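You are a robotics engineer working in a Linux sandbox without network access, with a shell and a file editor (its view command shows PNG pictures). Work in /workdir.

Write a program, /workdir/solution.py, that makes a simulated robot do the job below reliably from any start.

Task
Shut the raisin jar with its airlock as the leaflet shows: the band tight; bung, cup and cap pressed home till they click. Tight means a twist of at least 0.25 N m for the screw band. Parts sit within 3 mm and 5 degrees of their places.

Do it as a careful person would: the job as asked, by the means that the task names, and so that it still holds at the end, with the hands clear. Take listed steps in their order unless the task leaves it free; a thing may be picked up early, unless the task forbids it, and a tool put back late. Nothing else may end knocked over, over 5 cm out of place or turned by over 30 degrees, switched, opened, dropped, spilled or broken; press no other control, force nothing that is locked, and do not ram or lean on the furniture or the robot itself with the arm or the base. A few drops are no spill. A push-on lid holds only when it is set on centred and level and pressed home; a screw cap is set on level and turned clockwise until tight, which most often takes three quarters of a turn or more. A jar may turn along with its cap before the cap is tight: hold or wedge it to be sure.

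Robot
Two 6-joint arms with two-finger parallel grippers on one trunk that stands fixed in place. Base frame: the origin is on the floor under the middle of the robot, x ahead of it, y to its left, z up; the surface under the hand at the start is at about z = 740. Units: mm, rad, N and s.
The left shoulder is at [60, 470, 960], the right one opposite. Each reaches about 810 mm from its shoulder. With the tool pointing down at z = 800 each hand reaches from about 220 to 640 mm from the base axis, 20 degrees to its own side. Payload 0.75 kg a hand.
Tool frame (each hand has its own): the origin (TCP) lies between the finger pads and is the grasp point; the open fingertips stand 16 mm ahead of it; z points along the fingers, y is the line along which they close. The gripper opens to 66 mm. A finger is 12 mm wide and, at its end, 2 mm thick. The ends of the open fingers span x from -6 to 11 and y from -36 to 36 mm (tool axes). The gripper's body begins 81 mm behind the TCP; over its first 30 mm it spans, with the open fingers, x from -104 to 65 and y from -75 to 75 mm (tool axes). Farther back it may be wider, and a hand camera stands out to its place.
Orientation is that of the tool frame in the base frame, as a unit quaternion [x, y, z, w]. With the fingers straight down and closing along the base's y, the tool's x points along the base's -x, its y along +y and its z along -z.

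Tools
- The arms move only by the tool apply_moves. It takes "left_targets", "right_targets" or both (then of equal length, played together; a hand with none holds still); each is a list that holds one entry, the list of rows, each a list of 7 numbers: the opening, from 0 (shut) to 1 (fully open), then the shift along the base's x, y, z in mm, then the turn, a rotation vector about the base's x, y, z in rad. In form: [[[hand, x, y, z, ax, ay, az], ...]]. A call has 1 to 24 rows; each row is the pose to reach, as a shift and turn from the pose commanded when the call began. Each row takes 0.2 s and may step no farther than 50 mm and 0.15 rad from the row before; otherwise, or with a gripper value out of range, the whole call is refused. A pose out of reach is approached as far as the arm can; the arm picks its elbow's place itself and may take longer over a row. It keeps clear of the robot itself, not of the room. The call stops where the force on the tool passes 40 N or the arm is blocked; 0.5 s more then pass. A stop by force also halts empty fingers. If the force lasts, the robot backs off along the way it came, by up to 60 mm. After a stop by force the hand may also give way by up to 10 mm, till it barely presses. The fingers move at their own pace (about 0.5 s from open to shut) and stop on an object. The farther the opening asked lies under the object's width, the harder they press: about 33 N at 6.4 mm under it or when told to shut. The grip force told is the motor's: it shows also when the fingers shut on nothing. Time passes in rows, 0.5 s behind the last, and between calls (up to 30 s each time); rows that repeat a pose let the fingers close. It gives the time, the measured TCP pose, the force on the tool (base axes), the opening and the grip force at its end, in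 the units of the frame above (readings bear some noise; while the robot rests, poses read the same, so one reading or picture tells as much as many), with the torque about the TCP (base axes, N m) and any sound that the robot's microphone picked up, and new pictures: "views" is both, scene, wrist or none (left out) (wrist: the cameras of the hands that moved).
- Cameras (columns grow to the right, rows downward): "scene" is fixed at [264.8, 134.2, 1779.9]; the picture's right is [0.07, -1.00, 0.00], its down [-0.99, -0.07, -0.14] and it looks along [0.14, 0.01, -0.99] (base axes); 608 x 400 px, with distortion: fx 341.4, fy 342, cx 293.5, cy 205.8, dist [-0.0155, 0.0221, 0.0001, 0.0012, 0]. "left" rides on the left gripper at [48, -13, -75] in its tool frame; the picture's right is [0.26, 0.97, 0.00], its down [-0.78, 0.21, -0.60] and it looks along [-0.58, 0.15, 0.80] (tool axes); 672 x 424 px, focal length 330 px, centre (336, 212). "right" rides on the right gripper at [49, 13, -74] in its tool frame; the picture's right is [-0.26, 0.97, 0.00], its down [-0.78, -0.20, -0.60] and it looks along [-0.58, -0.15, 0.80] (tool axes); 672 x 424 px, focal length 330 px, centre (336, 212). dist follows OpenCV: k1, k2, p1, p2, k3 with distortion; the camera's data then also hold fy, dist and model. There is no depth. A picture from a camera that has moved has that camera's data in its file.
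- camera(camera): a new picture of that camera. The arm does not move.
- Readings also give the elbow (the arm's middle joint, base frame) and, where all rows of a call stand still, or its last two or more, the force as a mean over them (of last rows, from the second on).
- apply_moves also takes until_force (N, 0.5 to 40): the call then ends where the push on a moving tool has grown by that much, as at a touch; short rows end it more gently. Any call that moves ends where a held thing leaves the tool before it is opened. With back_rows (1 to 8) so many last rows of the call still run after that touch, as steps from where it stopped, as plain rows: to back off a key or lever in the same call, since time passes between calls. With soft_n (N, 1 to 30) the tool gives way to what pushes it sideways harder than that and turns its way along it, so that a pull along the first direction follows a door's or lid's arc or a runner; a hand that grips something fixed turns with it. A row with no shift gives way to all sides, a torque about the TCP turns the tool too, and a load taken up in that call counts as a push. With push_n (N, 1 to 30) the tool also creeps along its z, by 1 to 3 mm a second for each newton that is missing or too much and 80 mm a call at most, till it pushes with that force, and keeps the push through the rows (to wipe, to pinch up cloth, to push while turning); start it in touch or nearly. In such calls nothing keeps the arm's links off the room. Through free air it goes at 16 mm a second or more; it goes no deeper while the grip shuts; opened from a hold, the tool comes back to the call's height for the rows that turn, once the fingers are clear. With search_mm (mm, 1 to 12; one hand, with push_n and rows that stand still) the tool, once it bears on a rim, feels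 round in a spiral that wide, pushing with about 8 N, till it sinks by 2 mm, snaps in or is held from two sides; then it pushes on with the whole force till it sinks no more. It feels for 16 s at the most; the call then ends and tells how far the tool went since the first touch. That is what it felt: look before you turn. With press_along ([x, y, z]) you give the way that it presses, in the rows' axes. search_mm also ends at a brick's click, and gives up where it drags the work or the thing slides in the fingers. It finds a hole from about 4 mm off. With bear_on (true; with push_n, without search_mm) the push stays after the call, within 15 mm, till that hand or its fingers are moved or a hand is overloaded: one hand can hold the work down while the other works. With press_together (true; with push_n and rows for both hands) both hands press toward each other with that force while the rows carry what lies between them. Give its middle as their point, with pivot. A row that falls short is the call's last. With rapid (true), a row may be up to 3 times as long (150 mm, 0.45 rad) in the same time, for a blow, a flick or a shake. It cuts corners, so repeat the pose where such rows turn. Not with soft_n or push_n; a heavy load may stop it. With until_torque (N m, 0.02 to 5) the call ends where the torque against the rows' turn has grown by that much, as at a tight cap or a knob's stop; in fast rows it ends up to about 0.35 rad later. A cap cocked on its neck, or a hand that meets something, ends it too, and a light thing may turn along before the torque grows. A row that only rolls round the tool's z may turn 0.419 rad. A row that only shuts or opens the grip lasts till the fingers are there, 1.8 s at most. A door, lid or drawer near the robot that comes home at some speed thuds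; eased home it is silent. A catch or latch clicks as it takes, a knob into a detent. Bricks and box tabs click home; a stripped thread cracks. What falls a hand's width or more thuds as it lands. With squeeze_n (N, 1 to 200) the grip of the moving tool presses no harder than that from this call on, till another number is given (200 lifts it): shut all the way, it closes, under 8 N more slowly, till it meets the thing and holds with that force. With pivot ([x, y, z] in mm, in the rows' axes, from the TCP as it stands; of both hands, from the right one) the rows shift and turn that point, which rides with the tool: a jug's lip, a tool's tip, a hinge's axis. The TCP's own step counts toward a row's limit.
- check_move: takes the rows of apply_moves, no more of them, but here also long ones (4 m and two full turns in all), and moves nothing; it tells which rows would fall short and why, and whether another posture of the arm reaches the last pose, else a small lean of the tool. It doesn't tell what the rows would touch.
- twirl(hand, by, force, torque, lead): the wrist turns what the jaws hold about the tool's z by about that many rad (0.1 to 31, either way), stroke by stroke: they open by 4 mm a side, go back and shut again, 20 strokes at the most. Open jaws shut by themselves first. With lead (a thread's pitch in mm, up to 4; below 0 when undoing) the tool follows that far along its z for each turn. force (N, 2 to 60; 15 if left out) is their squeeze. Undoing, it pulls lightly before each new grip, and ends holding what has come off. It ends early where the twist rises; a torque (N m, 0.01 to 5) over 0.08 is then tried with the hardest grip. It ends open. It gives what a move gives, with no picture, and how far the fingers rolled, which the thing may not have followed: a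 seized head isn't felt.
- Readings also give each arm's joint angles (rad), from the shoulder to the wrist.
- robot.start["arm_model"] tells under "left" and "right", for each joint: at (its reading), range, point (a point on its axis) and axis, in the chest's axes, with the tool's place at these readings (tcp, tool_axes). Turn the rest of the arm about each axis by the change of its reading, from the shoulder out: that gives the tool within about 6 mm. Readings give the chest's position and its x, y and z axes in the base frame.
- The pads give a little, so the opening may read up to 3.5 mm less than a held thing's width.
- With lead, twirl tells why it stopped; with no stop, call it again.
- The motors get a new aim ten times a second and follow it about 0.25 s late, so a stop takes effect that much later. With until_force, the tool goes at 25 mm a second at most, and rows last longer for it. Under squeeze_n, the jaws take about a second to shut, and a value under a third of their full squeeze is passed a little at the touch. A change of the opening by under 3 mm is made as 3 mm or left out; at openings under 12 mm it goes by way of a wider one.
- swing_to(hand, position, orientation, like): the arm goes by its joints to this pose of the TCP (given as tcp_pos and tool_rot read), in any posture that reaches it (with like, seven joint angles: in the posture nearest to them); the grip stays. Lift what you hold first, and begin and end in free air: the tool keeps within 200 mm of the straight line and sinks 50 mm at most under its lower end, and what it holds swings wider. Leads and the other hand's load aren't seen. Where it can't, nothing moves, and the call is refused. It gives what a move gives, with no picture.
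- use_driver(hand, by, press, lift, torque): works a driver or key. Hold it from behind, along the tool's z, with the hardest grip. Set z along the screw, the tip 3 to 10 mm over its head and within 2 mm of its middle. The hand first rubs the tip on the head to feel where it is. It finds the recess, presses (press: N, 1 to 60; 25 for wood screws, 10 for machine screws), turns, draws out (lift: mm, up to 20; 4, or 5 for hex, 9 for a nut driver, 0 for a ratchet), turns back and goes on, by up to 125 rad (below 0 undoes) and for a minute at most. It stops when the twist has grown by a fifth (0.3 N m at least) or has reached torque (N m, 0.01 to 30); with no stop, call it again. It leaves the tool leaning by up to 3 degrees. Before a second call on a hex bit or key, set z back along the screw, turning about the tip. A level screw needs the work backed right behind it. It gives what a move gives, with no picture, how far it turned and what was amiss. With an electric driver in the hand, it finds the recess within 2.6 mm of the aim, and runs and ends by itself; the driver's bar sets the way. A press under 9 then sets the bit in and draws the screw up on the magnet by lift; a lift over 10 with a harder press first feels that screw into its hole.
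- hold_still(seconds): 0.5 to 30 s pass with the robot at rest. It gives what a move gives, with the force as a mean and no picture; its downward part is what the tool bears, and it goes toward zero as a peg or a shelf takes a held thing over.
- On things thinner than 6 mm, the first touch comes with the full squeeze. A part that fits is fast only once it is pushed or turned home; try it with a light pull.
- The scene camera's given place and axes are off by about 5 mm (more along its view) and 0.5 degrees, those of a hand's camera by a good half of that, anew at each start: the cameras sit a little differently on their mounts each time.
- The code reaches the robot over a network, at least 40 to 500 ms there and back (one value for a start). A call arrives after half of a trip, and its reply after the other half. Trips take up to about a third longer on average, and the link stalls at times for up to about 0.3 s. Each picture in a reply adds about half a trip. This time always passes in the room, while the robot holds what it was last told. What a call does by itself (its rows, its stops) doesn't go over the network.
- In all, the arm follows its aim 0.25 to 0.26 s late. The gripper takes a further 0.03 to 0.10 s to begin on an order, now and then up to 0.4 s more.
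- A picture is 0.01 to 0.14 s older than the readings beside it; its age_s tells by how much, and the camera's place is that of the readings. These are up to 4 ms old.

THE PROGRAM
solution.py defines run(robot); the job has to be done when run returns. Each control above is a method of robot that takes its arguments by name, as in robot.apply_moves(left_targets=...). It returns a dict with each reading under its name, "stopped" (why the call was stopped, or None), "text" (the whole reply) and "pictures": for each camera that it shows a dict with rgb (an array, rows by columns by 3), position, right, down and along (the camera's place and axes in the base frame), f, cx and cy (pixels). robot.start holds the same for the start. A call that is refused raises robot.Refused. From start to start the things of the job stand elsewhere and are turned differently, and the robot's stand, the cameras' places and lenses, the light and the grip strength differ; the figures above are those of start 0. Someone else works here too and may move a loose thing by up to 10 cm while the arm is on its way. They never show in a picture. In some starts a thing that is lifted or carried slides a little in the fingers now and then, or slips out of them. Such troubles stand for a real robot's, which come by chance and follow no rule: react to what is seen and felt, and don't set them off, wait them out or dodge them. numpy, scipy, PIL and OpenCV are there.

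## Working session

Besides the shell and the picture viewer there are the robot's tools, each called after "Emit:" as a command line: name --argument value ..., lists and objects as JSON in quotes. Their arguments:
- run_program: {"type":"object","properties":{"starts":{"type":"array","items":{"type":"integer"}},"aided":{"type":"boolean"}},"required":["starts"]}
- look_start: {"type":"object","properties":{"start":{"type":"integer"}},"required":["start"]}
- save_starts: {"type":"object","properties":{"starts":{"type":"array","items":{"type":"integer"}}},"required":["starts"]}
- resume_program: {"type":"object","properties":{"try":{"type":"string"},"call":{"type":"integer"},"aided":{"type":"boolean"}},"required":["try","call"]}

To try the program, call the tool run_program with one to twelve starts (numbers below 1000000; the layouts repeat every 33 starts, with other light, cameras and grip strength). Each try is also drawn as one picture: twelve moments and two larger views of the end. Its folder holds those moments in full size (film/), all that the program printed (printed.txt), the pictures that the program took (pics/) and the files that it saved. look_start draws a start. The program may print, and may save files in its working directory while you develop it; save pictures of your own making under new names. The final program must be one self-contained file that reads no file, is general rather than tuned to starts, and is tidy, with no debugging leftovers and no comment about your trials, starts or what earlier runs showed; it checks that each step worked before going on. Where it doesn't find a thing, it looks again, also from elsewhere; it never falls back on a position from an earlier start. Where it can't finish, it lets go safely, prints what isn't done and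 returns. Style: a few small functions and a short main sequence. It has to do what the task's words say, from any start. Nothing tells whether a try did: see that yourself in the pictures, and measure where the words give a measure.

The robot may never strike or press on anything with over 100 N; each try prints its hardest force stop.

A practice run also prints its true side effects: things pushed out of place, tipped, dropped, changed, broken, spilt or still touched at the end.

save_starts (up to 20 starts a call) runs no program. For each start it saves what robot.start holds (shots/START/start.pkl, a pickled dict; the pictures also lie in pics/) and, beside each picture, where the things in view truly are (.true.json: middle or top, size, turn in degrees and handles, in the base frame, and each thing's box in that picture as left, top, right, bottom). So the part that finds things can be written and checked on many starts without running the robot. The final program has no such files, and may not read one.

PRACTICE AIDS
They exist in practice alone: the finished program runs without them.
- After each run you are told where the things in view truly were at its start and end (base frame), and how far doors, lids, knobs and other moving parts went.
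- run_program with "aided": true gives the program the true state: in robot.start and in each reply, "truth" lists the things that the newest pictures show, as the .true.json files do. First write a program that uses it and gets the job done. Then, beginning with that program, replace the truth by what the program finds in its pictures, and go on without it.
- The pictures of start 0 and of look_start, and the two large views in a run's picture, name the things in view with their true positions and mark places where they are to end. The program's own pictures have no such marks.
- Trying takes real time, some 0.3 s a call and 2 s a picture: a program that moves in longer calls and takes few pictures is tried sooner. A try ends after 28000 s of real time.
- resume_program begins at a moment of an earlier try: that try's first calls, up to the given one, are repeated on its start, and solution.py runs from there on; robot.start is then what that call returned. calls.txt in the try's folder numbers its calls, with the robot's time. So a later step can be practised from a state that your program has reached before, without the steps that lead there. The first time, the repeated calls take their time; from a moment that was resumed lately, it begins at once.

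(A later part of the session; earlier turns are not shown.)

Emit:
run_program --starts '[1053,1055,1056,1057,1058,1059,1060,1061,1062,1063,1064,1065]'

```text
start 1053: the program ran to its end; ended at 1066 s after 611 calls; force stops 0; side effects: none; picture: runs/059_start1053/film.png
truly, at the start (base frame, mm): raisin jar middle [443.0, -42.0, 799.0], turned 59.0 degrees; stoneware weight middle [407.0, 136.0, 752.0], turned -176.0 degrees; jar seal middle [522.0, 82.0, 745.0], turned -180.0 degrees; lid disc middle [579.0, -19.0, 750.0], turned 127.0 degrees; airlock bell middle [291.0, 28.0, 755.0], turned -166.0 degrees; screw band middle [454.0, -184.0, 750.0], turned -31.0 degrees; bored bung middle [344.0, 137.0, 749.0], turned -151.0 degrees; airlock cup middle [344.0, -200.0, 756.0], turned -14.0 degrees; vent cap middle [316.0, -107.0, 746.0], turned 60.0 degrees; dried starter pack middle [335.0, 275.0, 748.0], turned -4.0 degrees; salt pack middle [445.0, 275.0, 748.0], turned 5.0 degrees; airlock block middle [540.0, -170.0, 750.0], turned -90.0 degrees; malt tin middle [545.0, 280.0, 748.0], turned -90.0 degrees; brown mailer right inner wall middle [401.0, 379.0, 741.0], turned to -0.0 degrees (shut 90.0, open 0.0); brown mailer right wall top middle [401.0, 412.0, 741.0], turned to -0.0 degrees (shut 90.0, open 0.0); brown mailer right outer wall middle [401.0, 446.0, 741.0], turned to -0.0 degrees (shut 90.0, open 0.0)
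truly, at the end (base frame, mm): raisin jar middle [346.0, 53.0, 799.0], turned 17.0 degrees; lid disc middle [347.0, 53.0, 866.0], turned 101.0 degrees; screw band middle [346.0, 53.0, 857.0], turned 74.0 degrees; bored bung middle [347.0, 53.0, 876.0], turned -96.0 degrees; airlock cup middle [347.0, 53.0, 909.0], turned -102.0 degrees; vent cap middle [347.0, 53.0, 944.0], turned 62.0 degrees; brown mailer front wall middle [319.0, 570.0, 741.0], turned to 0.0 degrees (shut 90.0, open 0.0); brown mailer middle [401.0, 570.0, 741.0], turned -90.0 degrees; brown mailer right front ear middle [320.0, 458.0, 741.0], turned to -0.0 degrees (shut 90.0, open 0.0); brown mailer left front ear middle [320.0, 682.0, 741.0], turned to -0.0 degrees (shut 90.0, open 0.0); brown mailer right outer wall middle [401.0, 446.0, 741.0], turned to -0.0 degrees (shut 90.0, open 0.0); mill deck middle [490.0, -593.0, 758.0], turned -90.0 degrees; brown mailer left outer wall middle [401.0, 694.0, 741.0], turned to -0.0 degrees (shut 90.0, open 0.0); brown mailer right wall top middle [401.0, 412.0, 741.0], turned to -0.0 degrees (shut 90.0, open 0.0); brown mailer back wall middle [483.0, 570.0, 741.0], turned to -0.0 degrees (shut 90.0, open 0.0); brown mailer left wall top middle [401.0, 728.0, 741.0], turned to -0.0 degrees (shut 90.0, open 0.0)
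truly, parts that move: brown mailer right inner wall turns from 90 (shut) to 0 (open) degrees: -0 at the start, -0 to -0 on the way, -0 at the end; brown mailer right wall top turns from 90 (shut) to 0 (open) degrees: -0 at the start, -0 to -0 on the way, -0 at the end; brown mailer right outer wall turns from 90 (shut) to 0 (open) degrees: -0 at the start, -0 to -0 on the way, -0 at the end; brown mailer front wall turns from 90 (shut) to 0 (open) degrees: 0 at the start, 0 to 0 on the way, 0 at the end; brown mailer right front ear turns from 90 (shut) to 0 (open) degrees: -0 at the start, -0 to -0 on the way, -0 at the end; brown mailer left front ear turns from 90 (shut) to 0 (open) degrees: -0 at the start, -0 to -0 on the way, -0 at the end; brown mailer left outer wall turns from 90 (shut) to 0 (open) degrees: -0 at the start, -0 to -0 on the way, -0 at the end; brown mailer right back ear turns from 90 (shut) to 0 (open) degrees: 0 at the start, 0 to 0 on the way, 0 at the end

start 1055: the program ran to its end; ended at 1140 s after 673 calls; force stops 0; side effects: none; picture: runs/059_start1055/film.png
truly, at the start (base frame, mm): raisin jar middle [464.0, 97.0, 799.0], turned 11.0 degrees; stoneware weight middle [555.0, 62.0, 752.0], turned -27.0 degrees; jar seal middle [361.0, -11.0, 745.0], turned -177.0 degrees; lid disc middle [408.0, 234.0, 750.0], turned -42.0 degrees; airlock bell middle [380.0, -118.0, 755.0], turned -31.0 degrees; screw band middle [297.0, 88.0, 750.0], turned -134.0 degrees; bored bung middle [309.0, -111.0, 749.0], turned 124.0 degrees; airlock cup middle [536.0, 297.0, 756.0], turned -30.0 degrees; vent cap middle [442.0, -106.0, 746.0], turned -15.0 degrees; dried starter pack middle [335.0, 375.0, 748.0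], turned -4.0 degrees; airlock block middle [540.0, -70.0, 750.0], turned -90.0 degrees; salt pack middle [445.0, 375.0, 748.0], turned 5.0 degrees; mill deck middle [490.0, -493.0, 758.0], turned -90.0 degrees; deck rest middle [490.0, -493.0, 746.0], turned -90.0 degrees; notched side panel middle [614.0, -502.0, 783.0], turned -90.0 degrees; malt tin middle [545.0, 380.0, 748.0], turned -90.0 degrees
truly, at the end (base frame, mm): raisin jar middle [399.0, 136.0, 799.0], turned -98.0 degrees; lid disc middle [398.0, 136.0, 866.0], turned -54.0 degrees; screw band middle [399.0, 136.0, 857.0], turned 76.0 degrees; bored bung middle [398.0, 136.0, 876.0], turned 130.0 degrees; airlock cup middle [398.0, 136.0, 909.0], turned 112.0 degrees; vent cap middle [398.0, 136.0, 944.0], turned -24.0 degrees; brown mailer right front ear middle [320.0, 558.0, 741.0], turned to -0.0 degrees (shut 90.0, open 0.0); brown mailer right outer wall middle [401.0, 546.0, 741.0], turned to -0.0 degrees (shut 90.0, open 0.0); brown mailer front wall middle [319.0, 670.0, 741.0], turned to 0.0 degrees (shut 90.0, open 0.0); brown mailer right wall top middle [401.0, 512.0, 741.0], turned to -0.0 degrees (shut 90.0, open 0.0); brown mailer right inner wall middle [401.0, 479.0, 741.0], turned to -0.0 degrees (shut 90.0, open 0.0); brown mailer middle [401.0, 670.0, 741.0], turned -90.0 degrees; mill deck middle [490.0, -493.0, 758.0], turned -90.0 degrees; dried starter pack middle [335.0, 375.0, 748.0], turned -4.0 degrees; brown mailer right back ear middle [482.0, 558.0, 741.0], turned to 0.0 degrees (shut 90.0, open 0.0); brown mailer back wall middle [483.0, 670.0, 741.0], turned to -0.0 degrees (shut 90.0, open 0.0)
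truly, parts that move: brown mailer right outer wall turns from 90 (shut) to 0 (open) degrees: -0 at the start, -0 to -0 on the way, -0 at the end; brown mailer front wall turns from 90 (shut) to 0 (open) degrees: 0 at the start, 0 to 0 on the way, 0 at the end; brown mailer right wall top turns from 90 (shut) to 0 (open) degrees: -0 at the start, -0 to -0 on the way, -0 at the end; brown mailer right inner wall turns from 90 (shut) to 0 (open) degrees: -0 at the start, -0 to -0 on the way, -0 at the end; brown mailer right back ear turns from 90 (shut) to 0 (open) degrees: 0 at the start, 0 to 0 on the way, 0 at the end; brown mailer right front ear turns from 90 (shut) to 0 (open) degrees: -0 at the start, -0 to -0 on the way, -0 at the end; brown mailer right lid wing turns from 90 (shut) to 0 (open) degrees: 0 at the start, 0 to 0 on the way, 0 at the end; brown mailer back wall turns from 90 (shut) to 0 (open) degrees: -0 at the start, -0 to -0 on the way, -0 at the end

start 1056: the program ran to its end; ended at 1078 s after 602 calls; force stops 0; side effects: none; picture: runs/059_start1056/film.png
truly, at the start (base frame, mm): raisin jar middle [509.0, 94.0, 799.0], turned 101.0 degrees; stoneware weight middle [362.0, 124.0, 752.0], turned -160.0 degrees; jar seal middle [485.0, 224.0, 745.0], turned 19.0 degrees; lid disc middle [282.0, 154.0, 750.0], turned -154.0 degrees; airlock bell middle [602.0, 130.0, 755.0], turned 21.0 degrees; screw band middle [438.0, -36.0, 750.0], turned -87.0 degrees; bored bung middle [283.0, 54.0, 749.0], turned -125.0 degrees; airlock cup middle [618.0, -35.0, 756.0], turned -40.0 degrees; vent cap middle [349.0, 0.0, 746.0], turned 78.0 degrees; dried starter pack middle [335.0, 375.0, 748.0], turned -4.0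 degrees; salt pack middle [445.0, 375.0, 748.0], turned 5.0 degrees; airlock block middle [540.0, -70.0, 750.0], turned -90.0 degrees; brown mailer right inner wall middle [401.0, 479.0, 741.0], turned to -0.0 degrees (shut 90.0, open 0.0); malt tin middle [545.0, 380.0, 748.0], turned -90.0 degrees; brown mailer right wall top middle [401.0, 512.0, 741.0], turned to -0.0 degrees (shut 90.0, open 0.0)
truly, at the end (base frame, mm): raisin jar middle [280.0, 264.0, 799.0], turned 38.0 degrees; stoneware weight middle [281.0, 262.0, 844.0], turned 101.0 degrees; lid disc middle [281.0, 264.0, 866.0], turned 1.0 degrees; airlock bell middle [602.0, 130.0, 755.0], turned 21.0 degrees; screw band middle [280.0, 264.0, 857.0], turned 34.0 degrees; bored bung middle [277.0, 54.0, 749.0], turned -129.0 degrees; airlock cup middle [618.0, -35.0, 756.0], turned -40.0 degrees; vent cap middle [349.0, 0.0, 746.0], turned 78.0 degrees; brown mailer right front ear middle [320.0, 558.0, 741.0], turned to -0.0 degrees (shut 90.0, open 0.0); brown mailer right outer wall middle [401.0, 546.0, 741.0], turned to -0.0 degrees (shut 90.0, open 0.0); brown mailer right wall top middle [401.0, 512.0, 741.0], turned to -0.0 degrees (shut 90.0, open 0.0); brown mailer front wall middle [319.0, 670.0, 741.0], turned to 0.0 degrees (shut 90.0, open 0.0); brown mailer right inner wall middle [401.0, 479.0, 741.0], turned to -0.0 degrees (shut 90.0, open 0.0); brown mailer middle [401.0, 670.0, 741.0], turned -90.0 degrees; dried starter pack middle [335.0, 375.0, 748.0], turned -4.0 degrees; mill deck middle [490.0, -493.0, 758.0], turned -90.0 degrees
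truly, parts that move: brown mailer right inner wall turns from 90 (shut) to 0 (open) degrees: -0 at the start, -0 to -0 on the way, -0 at the end; brown mailer right wall top turns from 90 (shut) to 0 (open) degrees: -0 at the start, -0 to -0 on the way, -0 at the end; brown mailer right front ear turns from 90 (shut) to 0 (open) degrees: -0 at the start, -0 to -0 on the way, -0 at the end; brown mailer right outer wall turns from 90 (shut) to 0 (open) degrees: -0 at the start, -0 to -0 on the way, -0 at the end; brown mailer front wall turns from 90 (shut) to 0 (open) degrees: 0 at the start, 0 to 0 on the way, 0 at the end; brown mailer right back ear turns from 90 (shut) to 0 (open) degrees: 0 at the start, 0 to 0 on the way, 0 at the end
the jar is not where it was
the jar is not to be found
the jar is not to be found
the jar is not where it was
the bung cannot be reached
the bung cannot be reached
the bung cannot be reached
the bung cannot be reached
the jar is not where it was
Not done: bung, cup, bell, cap

start 1057: the program ran to its end; ended at 1275 s after 647 calls; force stops 0; side effects: none; picture: runs/059_start1057/film.png
truly, at the start (base frame, mm): raisin jar middle [585.0, 163.0, 799.0], turned 63.0 degrees; stoneware weight middle [478.0, 309.0, 752.0], turned 176.0 degrees; jar seal middle [434.0, 157.0, 745.0], turned 51.0 degrees; lid disc middle [505.0, 49.0, 750.0], turned -147.0 degrees; airlock bell middle [413.0, -129.0, 755.0], turned 106.0 degrees; screw band middle [309.0, 139.0, 750.0], turned 61.0 degrees; bored bung middle [299.0, -39.0, 749.0], turned -37.0 degrees; airlock cup middle [562.0, -126.0, 756.0], turned -179.0 degrees; vent cap middle [379.0, 36.0, 746.0], turned -100.0 degrees; dried starter pack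 middle [335.0, 375.0, 748.0], turned -4.0 degrees; salt pack middle [445.0, 375.0, 748.0], turned 5.0 degrees; airlock block middle [540.0, -70.0, 750.0], turned -90.0 degrees
truly, at the end (base frame, mm): raisin jar middle [498.0, 233.0, 799.0], turned 32.0 degrees; lid disc middle [498.0, 233.0, 866.0], turned -167.0 degrees; screw band middle [498.0, 233.0, 857.0], turned -141.0 degrees; bored bung middle [498.0, 233.0, 876.0], turned 5.0 degrees; airlock cup middle [498.0, 233.0, 909.0], turned 61.0 degrees; vent cap middle [498.0, 233.0, 944.0], turned -69.0 degrees; brown mailer right front ear middle [320.0, 558.0, 741.0], turned to -0.0 degrees (shut 90.0, open 0.0); brown mailer right outer wall middle [401.0, 546.0, 741.0], turned to -0.0 degrees (shut 90.0, open 0.0); brown mailer right wall top middle [401.0, 512.0, 741.0], turned to -0.0 degrees (shut 90.0, open 0.0); brown mailer front wall middle [319.0, 670.0, 741.0], turned to 0.0 degrees (shut 90.0, open 0.0); brown mailer right inner wall middle [401.0, 479.0, 741.0], turned to -0.0 degrees (shut 90.0, open 0.0); brown mailer middle [401.0, 670.0, 741.0], turned -90.0 degrees; dried starter pack middle [335.0, 375.0, 748.0], turned -4.0 degrees; mill deck middle [490.0, -493.0, 758.0], turned -90.0 degrees; brown mailer right back ear middle [482.0, 558.0, 741.0], turned to 0.0 degrees (shut 90.0, open 0.0); brown mailer back wall middle [483.0, 670.0, 741.0], turned to -0.0 degrees (shut 90.0, open 0.0)
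truly, parts that move: brown mailer right front ear turns from 90 (shut) to 0 (open) degrees: -0 at the start, -0 to -0 on the way, -0 at the end; brown mailer right outer wall turns from 90 (shut) to 0 (open) degrees: -0 at the start, -0 to -0 on the way, -0 at the end; brown mailer right wall top turns from 90 (shut) to 0 (open) degrees: -0 at the start, -0 to -0 on the way, -0 at the end; brown mailer front wall turns from 90 (shut) to 0 (open) degrees: 0 at the start, 0 to 0 on the way, 0 at the end; brown mailer right inner wall turns from 90 (shut) to 0 (open) degrees: -0 at the start, -0 to -0 on the way, -0 at the end; brown mailer right back ear turns from 90 (shut) to 0 (open) degrees: 0 at the start, 0 to 0 on the way, 0 at the end; brown mailer back wall turns from 90 (shut) to 0 (open) degrees: -0 at the start, -0 to -0 on the way, -0 at the end

start 1058: the program ran to its end; ended at 1092 s after 600 calls; force stops 0; side effects: none; picture: runs/059_start1058/film.png
truly, at the start (base frame, mm): raisin jar middle [455.0, 49.0, 799.0], turned 17.0 degrees; stoneware weight middle [375.0, 202.0, 752.0], turned 44.0 degrees; jar seal middle [525.0, 245.0, 745.0], turned -23.0 degrees; lid disc middle [617.0, 178.0, 750.0], turned 139.0 degrees; airlock bell middle [371.0, -181.0, 755.0], turned 8.0 degrees; screw band middle [404.0, -59.0, 750.0], turned 69.0 degrees; bored bung middle [566.0, 101.0, 749.0], turned -102.0 degrees; airlock cup middle [636.0, 29.0, 756.0], turned 159.0 degrees; vent cap middle [503.0, -73.0, 746.0], turned 44.0 degrees; dried starter pack middle [385.0, 325.0, 748.0], turned -4.0 degrees; salt pack middle [495.0, 325.0, 748.0], turned 5.0 degrees; airlock block middle [590.0, -120.0, 750.0], turned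 -90.0 degrees
truly, at the end (base frame, mm): raisin jar middle [338.0, 69.0, 799.0], turned -49.0 degrees; lid disc middle [339.0, 70.0, 866.0], turned 44.0 degrees; screw band middle [338.0, 69.0, 857.0], turned 163.0 degrees; bored bung middle [339.0, 70.0, 876.0], turned -132.0 degrees; airlock cup middle [339.0, 70.0, 909.0], turned 159.0 degrees; vent cap middle [339.0, 70.0, 944.0], turned -26.0 degrees; brown mailer right outer wall middle [451.0, 496.0, 741.0], turned to -0.0 degrees (shut 90.0, open 0.0); brown mailer right wall top middle [451.0, 462.0, 741.0], turned to -0.0 degrees (shut 90.0, open 0.0); brown mailer right inner wall middle [451.0, 429.0, 741.0], turned to -0.0 degrees (shut 90.0, open 0.0); mill deck middle [540.0, -543.0, 758.0], turned -90.0 degrees; brown mailer right back ear middle [532.0, 508.0, 741.0], turned to 0.0 degrees (shut 90.0, open 0.0); dried starter pack middle [385.0, 325.0, 748.0], turned -4.0 degrees; brown mailer back wall middle [533.0, 620.0, 741.0], turned to -0.0 degrees (shut 90.0, open 0.0); salt pack middle [495.0, 325.0, 748.0], turned 5.0 degrees; brown mailer right lid wing middle [614.0, 516.0, 741.0], turned to 0.0 degrees (shut 90.0, open 0.0); brown mailer lid middle [613.0, 620.0, 741.0], turned to -0.0 degrees (shut 90.0, open 0.0)
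truly, parts that move: brown mailer right front ear turns from 90 (shut) to 0 (open) degrees: -0 at the start, -0 to -0 on the way, -0 at the end; brown mailer front wall turns from 90 (shut) to 0 (open) degrees: 0 at the start, 0 to 0 on the way, 0 at the end; brown mailer right outer wall turns from 90 (shut) to 0 (open) degrees: -0 at the start, -0 to -0 on the way, -0 at the end; brown mailer right wall top turns from 90 (shut) to 0 (open) degrees: -0 at the start, -0 to -0 on the way, -0 at the end; brown mailer right inner wall turns from 90 (shut) to 0 (open) degrees: -0 at the start, -0 to -0 on the way, -0 at the end; brown mailer right back ear turns from 90 (shut) to 0 (open) degrees: 0 at the start, 0 to 0 on the way, 0 at the end; brown mailer left front ear turns from 90 (shut) to 0 (open) degrees: -0 at the start, -0 to -0 on the way, -0 at the end; brown mailer back wall turns from 90 (shut) to 0 (open) degrees: -0 at the start, -0 to -0 on the way, -0 at the end

start 1059: the program ran to its end; ended at 959 s after 574 calls; force stops 0; side effects: none; picture: runs/059_start1059/film.png
truly, at the start (base frame, mm): raisin jar middle [404.0, -46.0, 799.0], turned 1.0 degrees; stoneware weight middle [355.0, 179.0, 752.0], turned 122.0 degrees; jar seal middle [431.0, 90.0, 745.0], turned 4.0 degrees; lid disc middle [341.0, 95.0, 750.0], turned -16.0 degrees; airlock bell middle [318.0, -72.0, 755.0], turned -106.0 degrees; screw band middle [321.0, -152.0, 750.0], turned 81.0 degrees; bored bung middle [303.0, 12.0, 749.0], turned 176.0 degrees; airlock cup middle [501.0, -195.0, 756.0], turned -54.0 degrees; vent cap middle [552.0, 19.0, 746.0], turned -99.0 degrees; airlock block middle [490.0, -120.0, 750.0], turned -90.0 degrees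; dried starter pack middle [285.0, 325.0, 748.0], turned -4.0 degrees; salt pack middle [395.0, 325.0, 748.0], turned 5.0 degrees; malt tin middle [495.0, 330.0, 748.0], turned -90.0 degrees; mill deck middle [440.0, -543.0, 758.0], turned -90.0 degrees; deck rest middle [440.0, -543.0, 746.0], turned -90.0 degrees; brown mailer right inner wall middle [351.0, 429.0, 741.0], turned to -0.0 degrees (shut 90.0, open 0.0)
truly, at the end (base frame, mm): raisin jar middle [391.0, -66.0, 799.0], turned -59.0 degrees; lid disc middle [392.0, -66.0, 866.0], turned -91.0 degrees; screw band middle [391.0, -66.0, 857.0], turned 136.0 degrees; bored bung middle [392.0, -66.0, 876.0], turned -136.0 degrees; airlock cup middle [392.0, -66.0, 909.0], turned -100.0 degrees; vent cap middle [392.0, -65.0, 945.0], turned 114.0 degrees; brown mailer right front ear middle [270.0, 508.0, 741.0], turned to -0.0 degrees (shut 90.0, open 0.0); brown mailer front wall middle [269.0, 620.0, 741.0], turned to 0.0 degrees (shut 90.0, open 0.0); brown mailer right outer wall middle [351.0, 496.0, 741.0], turned to -0.0 degrees (shut 90.0, open 0.0); brown mailer middle [351.0, 620.0, 741.0], turned -90.0 degrees; brown mailer right wall top middle [351.0, 462.0, 741.0], turned to -0.0 degrees (shut 90.0, open 0.0); mill deck middle [440.0, -543.0, 758.0], turned -90.0 degrees; brown mailer right inner wall middle [351.0, 429.0, 741.0], turned to -0.0 degrees (shut 90.0, open 0.0); brown mailer right back ear middle [432.0, 508.0, 741.0], turned to 0.0 degrees (shut 90.0, open 0.0); brown mailer back wall middle [433.0, 620.0, 741.0], turned to -0.0 degrees (shut 90.0, open 0.0); brown mailer left outer wall middle [351.0, 744.0, 741.0], turned to -0.0 degrees (shut 90.0, open 0.0)
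truly, parts that move: brown mailer right inner wall turns from 90 (shut) to 0 (open) degrees: -0 at the start, -0 to -0 on the way, -0 at the end; brown mailer right front ear turns from 90 (shut) to 0 (open) degrees: -0 at the start, -0 to -0 on the way, -0 at the end; brown mailer front wall turns from 90 (shut) to 0 (open) degrees: 0 at the start, 0 to 0 on the way, 0 at the end; brown mailer right outer wall turns from 90 (shut) to 0 (open) degrees: -0 at the start, -0 to -0 on the way, -0 at the end; brown mailer right wall top turns from 90 (shut) to 0 (open) degrees: -0 at the start, -0 to -0 on the way, -0 at the end; brown mailer right back ear turns from 90 (shut) to 0 (open) degrees: 0 at the start, 0 to 0 on the way, 0 at the end; brown mailer back wall turns from 90 (shut) to 0 (open) degrees: -0 at the start, -0 to -0 on the way, -0 at the end; brown mailer left outer wall turns from 90 (shut) to 0 (open) degrees: -0 at the start, -0 to -0 on the way, -0 at the end
the cup lies another way

start 1060: the program ran to its end; ended at 1248 s after 633 calls; force stops 0; side effects: yeast lid on the floor; picture: runs/059_start1060/film.png
truly, at the start (base frame, mm): raisin jar middle [566.0, 27.0, 799.0], turned -55.0 degrees; stoneware weight middle [424.0, 40.0, 752.0], turned -6.0 degrees; jar seal middle [413.0, -56.0, 745.0], turned -77.0 degrees; lid disc middle [353.0, 129.0, 750.0], turned 27.0 degrees; airlock bell middle [584.0, 160.0, 755.0], turned 15.0 degrees; screw band middle [308.0, -60.0, 750.0], turned -29.0 degrees; bored bung middle [296.0, 47.0, 749.0], turned -32.0 degrees; airlock cup middle [308.0, -139.0, 756.0], turned -5.0 degrees; vent cap middle [469.0, -128.0, 746.0], turned 75.0 degrees; dried starter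 pack middle [335.0, 375.0, 748.0], turned -4.0 degrees; airlock block middle [540.0, -70.0, 750.0], turned -90.0 degrees; salt pack middle [445.0, 375.0, 748.0], turned 5.0 degrees; malt tin middle [545.0, 380.0, 748.0], turned -90.0 degrees
truly, at the end (base frame, mm): raisin jar middle [447.0, 161.0, 799.0], turned -51.0 degrees; stoneware weight middle [447.0, 162.0, 844.0], turned 7.0 degrees; jar seal middle [378.0, 145.0, 745.0], turned -143.0 degrees; airlock bell middle [584.0, 160.0, 755.0], turned 15.0 degrees; screw band middle [308.0, -60.0, 750.0], turned -29.0 degrees; bored bung middle [296.0, 47.0, 749.0], turned -32.0 degrees; airlock cup middle [308.0, -139.0, 756.0], turned -5.0 degrees; vent cap middle [469.0, -128.0, 746.0], turned 75.0 degrees; brown mailer right front ear middle [320.0, 558.0, 741.0], turned to -0.0 degrees (shut 90.0, open 0.0); brown mailer right outer wall middle [401.0, 546.0, 741.0], turned to -0.0 degrees (shut 90.0, open 0.0); brown mailer right wall top middle [401.0, 512.0, 741.0], turned to -0.0 degrees (shut 90.0, open 0.0); brown mailer front wall middle [319.0, 670.0, 741.0], turned to 0.0 degrees (shut 90.0, open 0.0); brown mailer right inner wall middle [401.0, 479.0, 741.0], turned to -0.0 degrees (shut 90.0, open 0.0); brown mailer middle [401.0, 670.0, 741.0], turned -90.0 degrees; dried starter pack middle [335.0, 375.0, 748.0], turned -4.0 degrees; mill deck middle [490.0, -493.0, 758.0], turned -90.0 degrees
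truly, parts that move: brown mailer right front ear turns from 90 (shut) to 0 (open) degrees: -0 at the start, -0 to -0 on the way, -0 at the end; brown mailer right outer wall turns from 90 (shut) to 0 (open) degrees: -0 at the start, -0 to -0 on the way, -0 at the end; brown mailer right wall top turns from 90 (shut) to 0 (open) degrees: -0 at the start, -0 to -0 on the way, -0 at the end; brown mailer front wall turns from 90 (shut) to 0 (open) degrees: 0 at the start, 0 to 0 on the way, 0 at the end; brown mailer right inner wall turns from 90 (shut) to 0 (open) degrees: -0 at the start, -0 to -0 on the way, -0 at the end; brown mailer right back ear turns from 90 (shut) to 0 (open) degrees: 0 at the start, 0 to 0 on the way, 0 at the end; brown mailer right lid wing turns from 90 (shut) to 0 (open) degrees: 0 at the start, 0 to 0 on the way, 0 at the end; brown mailer tuck flap turns from 90 (shut) to 0 (open) degrees: -0 at the start, -0 to -0 on the way, -0 at the end
the disc is no longer there
the disc is not to be seen on the jar
the disc is not to be seen on the jar
the disc is not where it seemed to be
the disc is not where it seemed to be
the disc is not where it seemed to be
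the disc is not where it seemed to be
the disc is not where it seemed to be
Not done: disc, band, bung, cup, bell, cap

start 1061: the program ran to its end; ended at 1541 s after 1024 calls; force stops 0; side effects: none; picture: runs/059_start1061/film.png
truly, at the start (base frame, mm): raisin jar middle [520.0, -1.0, 799.0], turned -25.0 degrees; stoneware weight middle [303.0, 13.0, 752.0], turned -163.0 degrees; jar seal middle [416.0, -37.0, 745.0], turned 164.0 degrees; lid disc middle [607.0, 128.0, 750.0], turned -77.0 degrees; airlock bell middle [358.0, -267.0, 755.0], turned 19.0 degrees; screw band middle [364.0, -149.0, 750.0], turned -142.0 degrees; bored bung middle [289.0, -152.0, 749.0], turned 156.0 degrees; airlock cup middle [621.0, -160.0, 756.0], turned 87.0 degrees; vent cap middle [478.0, 106.0, 746.0], turned -93.0 degrees; dried starter pack middle [335.0, 225.0, 748.0], turned -4.0 degrees; salt pack middle [445.0, 225.0, 748.0], turned 5.0 degrees; brown mailer right inner wall middle [401.0, 329.0, 741.0], turned to -0.0 degrees (shut 90.0, open 0.0); airlock block middle [540.0, -220.0, 750.0], turned -90.0 degrees; malt tin middle [545.0, 230.0, 748.0], turned -90.0 degrees; brown mailer right wall top middle [401.0, 362.0, 741.0], turned to -0.0 degrees (shut 90.0, open 0.0)
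truly, at the end (base frame, mm): raisin jar middle [359.0, 88.0, 799.0], turned -123.0 degrees; lid disc middle [359.0, 87.0, 866.0], turned 142.0 degrees; screw band middle [359.0, 88.0, 857.0], turned -40.0 degrees; bored bung middle [359.0, 87.0, 876.0], turned 26.0 degrees; airlock cup middle [359.0, 87.0, 909.0], turned -144.0 degrees; vent cap middle [359.0, 87.0, 944.0], turned -152.0 degrees; brown mailer front wall middle [319.0, 520.0, 741.0], turned to 0.0 degrees (shut 90.0, open 0.0); brown mailer left front ear middle [320.0, 633.0, 741.0], turned to -0.0 degrees (shut 90.0, open 0.0); brown mailer middle [401.0, 520.0, 741.0], turned -90.0 degrees; brown mailer left outer wall middle [401.0, 644.0, 741.0], turned to -0.0 degrees (shut 90.0, open 0.0); brown mailer right front ear middle [320.0, 408.0, 741.0], turned to -0.0 degrees (shut 90.0, open 0.0); brown mailer left wall top middle [401.0, 678.0, 741.0], turned to -0.0 degrees (shut 90.0, open 0.0); mill deck middle [490.0, -642.0, 758.0], turned -90.0 degrees; brown mailer left inner wall middle [401.0, 711.0, 741.0], turned to -0.0 degrees (shut 90.0, open 0.0); brown mailer back wall middle [483.0, 520.0, 741.0], turned to -0.0 degrees (shut 90.0, open 0.0); brown mailer right outer wall middle [401.0, 396.0, 741.0], turned to -0.0 degrees (shut 90.0, open 0.0)
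truly, parts that move: brown mailer right inner wall turns from 90 (shut) to 0 (open) degrees: -0 at the start, -0 to -0 on the way, -0 at the end; brown mailer right wall top turns from 90 (shut) to 0 (open) degrees: -0 at the start, -0 to -0 on the way, -0 at the end; brown mailer front wall turns from 90 (shut) to 0 (open) degrees: 0 at the start, 0 to 0 on the way, 0 at the end; brown mailer left front ear turns from 90 (shut) to 0 (open) degrees: -0 at the start, -0 to -0 on the way, -0 at the end; brown mailer left outer wall turns from 90 (shut) to 0 (open) degrees: -0 at the start, -0 to -0 on the way, -0 at the end; brown mailer right front ear turns from 90 (shut) to 0 (open) degrees: -0 at the start, -0 to -0 on the way, -0 at the end; brown mailer left wall top turns from 90 (shut) to 0 (open) degrees: -0 at the start, -0 to -0 on the way, -0 at the end; brown mailer left inner wall turns from 90 (shut) to 0 (open) degrees: -0 at the start, -0 to -0 on the way, -0 at the end
the cup does not go in
stopped in row 1 (right hand): the held thing left the tool

start 1062: the program ran to its end; ended at 1590 s after 917 calls; force stops 0; side effects: none; picture: runs/059_start1062/film.png
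truly, at the start (base frame, mm): raisin jar middle [485.0, 119.0, 799.0], turned -158.0 degrees; stoneware weight middle [404.0, 302.0, 752.0], turned 63.0 degrees; jar seal middle [485.0, 245.0, 745.0], turned -38.0 degrees; lid disc middle [601.0, 131.0, 750.0], turned -8.0 degrees; airlock bell middle [341.0, -88.0, 755.0], turned 160.0 degrees; screw band middle [423.0, -131.0, 750.0], turned 96.0 degrees; bored bung middle [414.0, 200.0, 749.0], turned -176.0 degrees; airlock cup middle [561.0, 17.0, 756.0], turned -28.0 degrees; vent cap middle [340.0, 58.0, 746.0], turned 57.0 degrees; dried starter pack middle [385.0, 375.0, 748.0], turned -4.0 degrees; salt pack middle [495.0, 375.0, 748.0], turned 5.0 degrees; brown mailer right inner wall middle [451.0, 479.0, 741.0], turned to -0.0 degrees (shut 90.0, open 0.0); brown mailer right wall top middle [451.0, 512.0, 741.0], turned to -0.0 degrees (shut 90.0, open 0.0); malt tin middle [595.0, 380.0, 748.0], turned -90.0 degrees; airlock block middle [590.0, -70.0, 750.0], turned -90.0 degrees; brown mailer right outer wall middle [451.0, 546.0, 741.0], turned to -0.0 degrees (shut 90.0, open 0.0)
truly, at the end (base frame, mm): raisin jar middle [348.0, 174.0, 799.0], turned 151.0 degrees; lid disc middle [349.0, 174.0, 866.0], turned -89.0 degrees; screw band middle [348.0, 174.0, 857.0], turned 158.0 degrees; bored bung middle [349.0, 174.0, 876.0], turned -52.0 degrees; airlock cup middle [349.0, 174.0, 909.0], turned 28.0 degrees; vent cap middle [349.0, 174.0, 944.0], turned 56.0 degrees; brown mailer right front ear middle [370.0, 558.0, 741.0], turned to -0.0 degrees (shut 90.0, open 0.0); brown mailer front wall middle [369.0, 670.0, 741.0], turned to 0.0 degrees (shut 90.0, open 0.0); brown mailer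 right outer wall middle [451.0, 546.0, 741.0], turned to -0.0 degrees (shut 90.0, open 0.0); brown mailer right wall top middle [451.0, 512.0, 741.0], turned to -0.0 degrees (shut 90.0, open 0.0); brown mailer right inner wall middle [451.0, 479.0, 741.0], turned to -0.0 degrees (shut 90.0, open 0.0); dried starter pack middle [385.0, 375.0, 748.0], turned -4.0 degrees; brown mailer middle [451.0, 670.0, 741.0], turned -90.0 degrees; brown mailer right back ear middle [531.0, 558.0, 741.0], turned to 0.0 degrees (shut 90.0, open 0.0); mill deck middle [540.0, -492.0, 758.0], turned -90.0 degrees; salt pack middle [495.0, 375.0, 748.0], turned 5.0 degrees
truly, parts that move: brown mailer right inner wall turns from 90 (shut) to 0 (open) degrees: -0 at the start, -0 to -0 on the way, -0 at the end; brown mailer right wall top turns from 90 (shut) to 0 (open) degrees: -0 at the start, -0 to -0 on the way, -0 at the end; brown mailer right outer wall turns from 90 (shut) to 0 (open) degrees: -0 at the start, -0 to -0 on the way, -0 at the end; brown mailer right front ear turns from 90 (shut) to 0 (open) degrees: -0 at the start, -0 to -0 on the way, -0 at the end; brown mailer front wall turns from 90 (shut) to 0 (open) degrees: 0 at the start, 0 to 0 on the way, 0 at the end; brown mailer right back ear turns from 90 (shut) to 0 (open) degrees: 0 at the start, 0 to 0 on the way, 0 at the end
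the band does not go in

start 1063: the program ran to its end; ended at 1053 s after 551 calls; force stops 0; side effects: none; picture: runs/059_start1063/film.png
truly, at the start (base frame, mm): raisin jar middle [474.0, 148.0, 799.0], turned 118.0 degrees; stoneware weight middle [534.0, 252.0, 752.0], turned -168.0 degrees; jar seal middle [611.0, 64.0, 745.0], turned -64.0 degrees; lid disc middle [356.0, 164.0, 750.0], turned 67.0 degrees; airlock bell middle [598.0, 272.0, 755.0], turned 4.0 degrees; screw band middle [500.0, -85.0, 750.0], turned 61.0 degrees; bored bung middle [423.0, -82.0, 749.0], turned -41.0 degrees; airlock cup middle [335.0, -7.0, 756.0], turned 169.0 degrees; vent cap middle [351.0, -74.0, 746.0], turned -89.0 degrees; dried starter pack middle [385.0, 325.0, 748.0], turned -4.0 degrees; salt pack middle [495.0, 325.0, 748.0], turned 5.0 degrees; airlock block middle [590.0, -120.0, 750.0], turned -90.0 degrees; brown mailer right inner wall middle [451.0, 429.0, 741.0], turned to -0.0 degrees (shut 90.0, open 0.0); brown mailer right wall top middle [451.0, 462.0, 741.0], turned to -0.0 degrees (shut 90.0, open 0.0); malt tin middle [595.0, 330.0, 748.0], turned -90.0 degrees; brown mailer right front ear middle [370.0, 508.0, 741.0], turned to -0.0 degrees (shut 90.0, open 0.0)
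truly, at the end (base frame, mm): raisin jar middle [444.0, 177.0, 799.0], turned 51.0 degrees; lid disc middle [444.0, 177.0, 866.0], turned 17.0 degrees; screw band middle [444.0, 177.0, 857.0], turned -177.0 degrees; bored bung middle [444.0, 177.0, 876.0], turned -11.0 degrees; airlock cup middle [444.0, 177.0, 909.0], turned 174.0 degrees; vent cap middle [444.0, 178.0, 945.0], turned -76.0 degrees; brown mailer right front ear middle [370.0, 508.0, 741.0], turned to -0.0 degrees (shut 90.0, open 0.0); brown mailer front wall middle [369.0, 620.0, 741.0], turned to 0.0 degrees (shut 90.0, open 0.0); brown mailer middle [451.0, 620.0, 741.0], turned -90.0 degrees; brown mailer right outer wall middle [451.0, 496.0, 741.0], turned to -0.0 degrees (shut 90.0, open 0.0); brown mailer right wall top middle [451.0, 462.0, 741.0], turned to -0.0 degrees (shut 90.0, open 0.0); brown mailer left front ear middle [370.0, 732.0, 741.0], turned to -0.0 degrees (shut 90.0, open 0.0); brown mailer right inner wall middle [451.0, 429.0, 741.0], turned to -0.0 degrees (shut 90.0, open 0.0); mill deck middle [540.0, -543.0, 758.0], turned -90.0 degrees; brown mailer left outer wall middle [451.0, 744.0, 741.0], turned to -0.0 degrees (shut 90.0, open 0.0); brown mailer right back ear middle [532.0, 508.0, 741.0], turned to 0.0 degrees (shut 90.0, open 0.0)
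truly, parts that move: brown mailer right inner wall turns from 90 (shut) to 0 (open) degrees: -0 at the start, -0 to -0 on the way, -0 at the end; brown mailer right wall top turns from 90 (shut) to 0 (open) degrees: -0 at the start, -0 to -0 on the way, -0 at the end; brown mailer right front ear turns from 90 (shut) to 0 (open) degrees: -0 at the start, -0 to -0 on the way, -0 at the end; brown mailer front wall turns from 90 (shut) to 0 (open) degrees: 0 at the start, 0 to 0 on the way, 0 at the end; brown mailer right outer wall turns from 90 (shut) to 0 (open) degrees: -0 at the start, -0 to -0 on the way, -0 at the end; brown mailer left front ear turns from 90 (shut) to 0 (open) degrees: -0 at the start, -0 to -0 on the way, -0 at the end; brown mailer right back ear turns from 90 (shut) to 0 (open) degrees: 0 at the start, 0 to 0 on the way, 0 at the end; brown mailer left outer wall turns from 90 (shut) to 0 (open) degrees: -0 at the start, -0 to -0 on the way, -0 at the end
the weight is not where it seemed to be

start 1064: the program ran to its end; ended at 1206 s after 666 calls; force stops 0; side effects: none; picture: runs/059_start1064/film.png
truly, at the start (base frame, mm): raisin jar middle [625.0, 129.0, 799.0], turned -92.0 degrees; stoneware weight middle [606.0, 13.0, 752.0], turned 5.0 degrees; jar seal middle [395.0, 220.0, 745.0], turned 35.0 degrees; lid disc middle [513.0, 160.0, 750.0], turned -9.0 degrees; airlock bell middle [433.0, -180.0, 755.0], turned 61.0 degrees; screw band middle [511.0, -129.0, 750.0], turned -83.0 degrees; bored bung middle [412.0, -51.0, 749.0], turned -133.0 degrees; airlock cup middle [524.0, 22.0, 756.0], turned 97.0 degrees; vent cap middle [349.0, -138.0, 746.0], turned 78.0 degrees; dried starter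 pack middle [385.0, 325.0, 748.0], turned -4.0 degrees; airlock block middle [590.0, -120.0, 750.0], turned -90.0 degrees; salt pack middle [495.0, 325.0, 748.0], turned 5.0 degrees; brown mailer right inner wall middle [451.0, 429.0, 741.0], turned to -0.0 degrees (shut 90.0, open 0.0)
truly, at the end (base frame, mm): raisin jar middle [330.0, 90.0, 799.0], turned -166.0 degrees; lid disc middle [330.0, 90.0, 866.0], turned -86.0 degrees; screw band middle [330.0, 90.0, 857.0], turned 75.0 degrees; bored bung middle [330.0, 90.0, 876.0], turned -131.0 degrees; airlock cup middle [330.0, 90.0, 909.0], turned 69.0 degrees; vent cap middle [330.0, 90.0, 944.0], turned 166.0 degrees; brown mailer right front ear middle [370.0, 508.0, 741.0], turned to -0.0 degrees (shut 90.0, open 0.0); brown mailer front wall middle [369.0, 620.0, 741.0], turned to 0.0 degrees (shut 90.0, open 0.0); brown mailer middle [451.0, 620.0, 741.0], turned -90.0 degrees; brown mailer right outer wall middle [451.0, 496.0, 741.0], turned to -0.0 degrees (shut 90.0, open 0.0); brown mailer right wall top middle [451.0, 462.0, 741.0], turned to -0.0 degrees (shut 90.0, open 0.0); brown mailer left front ear middle [370.0, 733.0, 741.0], turned to -0.0 degrees (shut 90.0, open 0.0); brown mailer right inner wall middle [451.0, 429.0, 741.0], turned to -0.0 degrees (shut 90.0, open 0.0); mill deck middle [540.0, -542.0, 758.0], turned -90.0 degrees; brown mailer right back ear middle [531.0, 508.0, 741.0], turned to 0.0 degrees (shut 90.0, open 0.0); brown mailer left outer wall middle [451.0, 744.0, 741.0], turned to -0.0 degrees (shut 90.0, open 0.0)
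truly, parts that move: brown mailer right inner wall turns from 90 (shut) to 0 (open) degrees: -0 at the start, -0 to -0 on the way, -0 at the end; brown mailer right front ear turns from 90 (shut) to 0 (open) degrees: -0 at the start, -0 to -0 on the way, -0 at the end; brown mailer front wall turns from 90 (shut) to 0 (open) degrees: 0 at the start, 0 to 0 on the way, 0 at the end; brown mailer right outer wall turns from 90 (shut) to 0 (open) degrees: -0 at the start, -0 to -0 on the way, -0 at the end; brown mailer right wall top turns from 90 (shut) to 0 (open) degrees: -0 at the start, -0 to -0 on the way, -0 at the end; brown mailer left front ear turns from 90 (shut) to 0 (open) degrees: -0 at the start, -0 to -0 on the way, -0 at the end; brown mailer right back ear turns from 90 (shut) to 0 (open) degrees: 0 at the start, 0 to 0 on the way, 0 at the end; brown mailer right lid wing turns from 90 (shut) to 0 (open) degrees: 0 at the start, 0 to 0 on the way, 0 at the end

start 1065: the program ran to its end; ended at 1205 s after 653 calls; force stops 0; side effects: none; picture: runs/059_start1065/film.png
truly, at the start (base frame, mm): raisin jar middle [436.0, -159.0, 799.0], turned 73.0 degrees; stoneware weight middle [495.0, -33.0, 752.0], turned -13.0 degrees; jar seal middle [300.0, 8.0, 745.0], turned -87.0 degrees; lid disc middle [548.0, -103.0, 750.0], turned 2.0 degrees; airlock bell middle [375.0, -334.0, 755.0], turned 55.0 degrees; screw band middle [337.0, -167.0, 750.0], turned -175.0 degrees; bored bung middle [555.0, -242.0, 749.0], turned 54.0 degrees; airlock cup middle [487.0, 58.0, 756.0], turned -18.0 degrees; vent cap middle [237.0, -89.0, 746.0], turned 64.0 degrees; brown mailer left back ear middle [432.0, 582.0, 741.0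], turned to 0.0 degrees (shut 90.0, open 0.0); brown mailer left outer wall middle [351.0, 594.0, 741.0], turned to -0.0 degrees (shut 90.0, open 0.0); brown mailer left wall top middle [351.0, 628.0, 741.0], turned to -0.0 degrees (shut 90.0, open 0.0); brown mailer left inner wall middle [351.0, 661.0, 741.0], turned to -0.0 degrees (shut 90.0, open 0.0); brown mailer left lid wing middle [513.0, 574.0, 741.0], turned to 0.0 degrees (shut 90.0, open 0.0); brown mailer back wall middle [433.0, 470.0, 741.0], turned to -0.0 degrees (shut 90.0, open 0.0); brown mailer middle [351.0, 470.0, 741.0], turned -90.0 degrees
truly, at the end (base frame, mm): raisin jar middle [427.0, -168.0, 799.0], turned 36.0 degrees; lid disc middle [428.0, -167.0, 866.0], turned -50.0 degrees; airlock bell middle [428.0, -167.0, 928.0], turned 65.0 degrees; screw band middle [427.0, -168.0, 857.0], turned -73.0 degrees; bored bung middle [428.0, -167.0, 876.0], turned 49.0 degrees; airlock cup middle [428.0, -167.0, 909.0], turned 149.0 degrees; vent cap middle [428.0, -167.0, 944.0], turned 134.0 degrees; mill deck middle [440.0, -693.0, 758.0], turned -90.0 degrees; deck rest middle [440.0, -693.0, 746.0], turned -90.0 degrees; notched side panel middle [564.0, -702.0, 783.0], turned -90.0 degrees; plain back panel middle [600.0, -702.0, 783.0], turned -90.0 degrees; panel rack middle [600.0, -702.0, 750.0], turned -90.0 degrees; notched side panel middle [636.0, -702.0, 783.0], turned -90.0 degrees; airlock block middle [490.0, -270.0, 750.0], turned -90.0 degrees
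truly, parts that move: brown mailer left back ear turns from 90 (shut) to 0 (open) degrees: 0 at the start, 0 to 0 on the way, 0 at the end; brown mailer left outer wall turns from 90 (shut) to 0 (open) degrees: -0 at the start, -0 to -0 on the way, -0 at the end; brown mailer left wall top turns from 90 (shut) to 0 (open) degrees: -0 at the start, -0 to -0 on the way, -0 at the end; brown mailer left inner wall turns from 90 (shut) to 0 (open) degrees: -0 at the start, -0 to -0 on the way, -0 at the end; brown mailer left lid wing turns from 90 (shut) to 0 (open) degrees: 0 at the start, 0 to 0 on the way, 0 at the end; brown mailer back wall turns from 90 (shut) to 0 (open) degrees: -0 at the start, -0 to -0 on the way, -0 at the end; brown mailer front wall turns from 90 (shut) to 0 (open) degrees: 0 at the start, 0 to 0 on the way, 0 at the end; brown mailer right lid wing turns from 90 (shut) to 0 (open) degrees: 0 at the start, 0 to 0 on the way, 0 at the end
the jar is not where it was
the jar is not where it was
```

```bash
cd /workdir; cat raw.py | head -20; ls runs/059_start1060/pics | grep png | tr '\n' ' ' | sed 's/.png//g' | cut -c1-1800; echo; ls runs/059_start1056/pics | grep png | tr '\n' ' ' | sed 's/.png//g' | cut -c1000-3000
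```

```text
"""raw.py RUN from to [cols scale]: contact sheet of a run's own pictures (file numbers)"""
import sys, glob, cv2, numpy as np, os
run=sys.argv[1]; fs=sorted(glob.glob(f'runs/{run}/pics/*.png'))
if ',' in sys.argv[2]:
    want=[int(x) for x in sys.argv[2].split(',') if x]; fs=[f for f in fs if int(os.path.basename(f)[:3]) in want]; rest=sys.argv[3:]
else:
    a,b=int(sys.argv[2]),int(sys.argv[3]); fs=[f for f in fs if a<=int(os.path.basename(f)[:3])<=b]; rest=sys.argv[4:]
cols=int(rest[0]) if rest else 4; sc=float(rest[1]) if len(rest)>1 else .55
ims=[]
for f in fs:
    im=cv2.resize(cv2.imread(f),(int(672*sc),int(424*sc)),interpolation=cv2.INTER_AREA); cv2.putText(im,os.path.basename(f)[:-4],(3,14),0,.5,(0,255,255),1); ims.append(im)
while len(ims)%cols: ims.append(ims[0]*0)
cv2.imwrite('tmp/s.png',np.vstack([np.hstack(ims[i:i+cols]) for i in range(0,len(ims),cols)])); print(len(fs))
000_left 000_right 000_scene 002_left 004_right 005_scene 009_left 011_left 015_left 017_left 024_right 026_right 030_right 032_right 036_scene 041_left 043_left 047_left 061_scene 062_scene 068_left 072_left 076_left 079_left 085_left 089_left 094_left 104_left 110_scene 116_left 120_scene 126_left 128_left 131_left 137_left 139_left 142_left 144_left 149_left 153_left 159_left 165_scene 170_left 171_left 175_left 180_left 192_left 196_scene 201_left 205_left 207_left 210_left 215_left 220_left 225_left 231_scene 236_left 239_left 241_left 246_left 258_left 260_left 262_left 269_left 280_left 285_left 288_left 292_left 298_left 300_left 302_left 306_left 313_scene 318_left 321_left 323_left 330_left 341_left 344_left 347_left 352_left 364_left 368_left 371_left 376_left 381_left 384_left 388_left 390_left 394_left 400_scene 405_left 407_left 410_left 420_left 424_scene 429_left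 432_scene 437_left 440_scene 443_left 445_left 448_left 450_left 455_right 457_right 461_right 463_right 470_left 476_scene 479_left 481_left 484_left 486_left 491_right 493_right 496_right 498_right 506_left 511_scene 514_left 516_left 519_left 521_left 526_right 528_right 531_right 533_right 539_left 541_left 544_left 546_left 551_right 553_right 556_right 558_right 565_left 570_scene 573_left 575_left 578_left 580_left 585_right 587_right 590_right 592_right 597_left 599_left 603_left 605_left 610_right 612_right 615_right 617_right 624_left 630_scene 633_left 635_left 638_left 640_left 645_right 647_right 650_right 652_right 657_left 659_left 662_left 665_left 670_right 672_right 675_right 677_right 684_left 

right 472_right 477_right 493_scene 496_left 498_left 501_left 503_left 508_right 510_right 514_right 516_right 519_scene 522_left 524_left 527_left 529_left 534_right 536_right 539_right 542_right 545_scene 548_left 550_left 553_left 555_left 560_right 562_right 565_right 567_right 571_scene 574_left 576_left 579_left 581_left 586_right 588_right 591_right 593_right 597_scene 600_left 602_left 605_left 607_left 612_right 614_right 617_right 619_right 627_right 629_right 632_right 637_right 
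```

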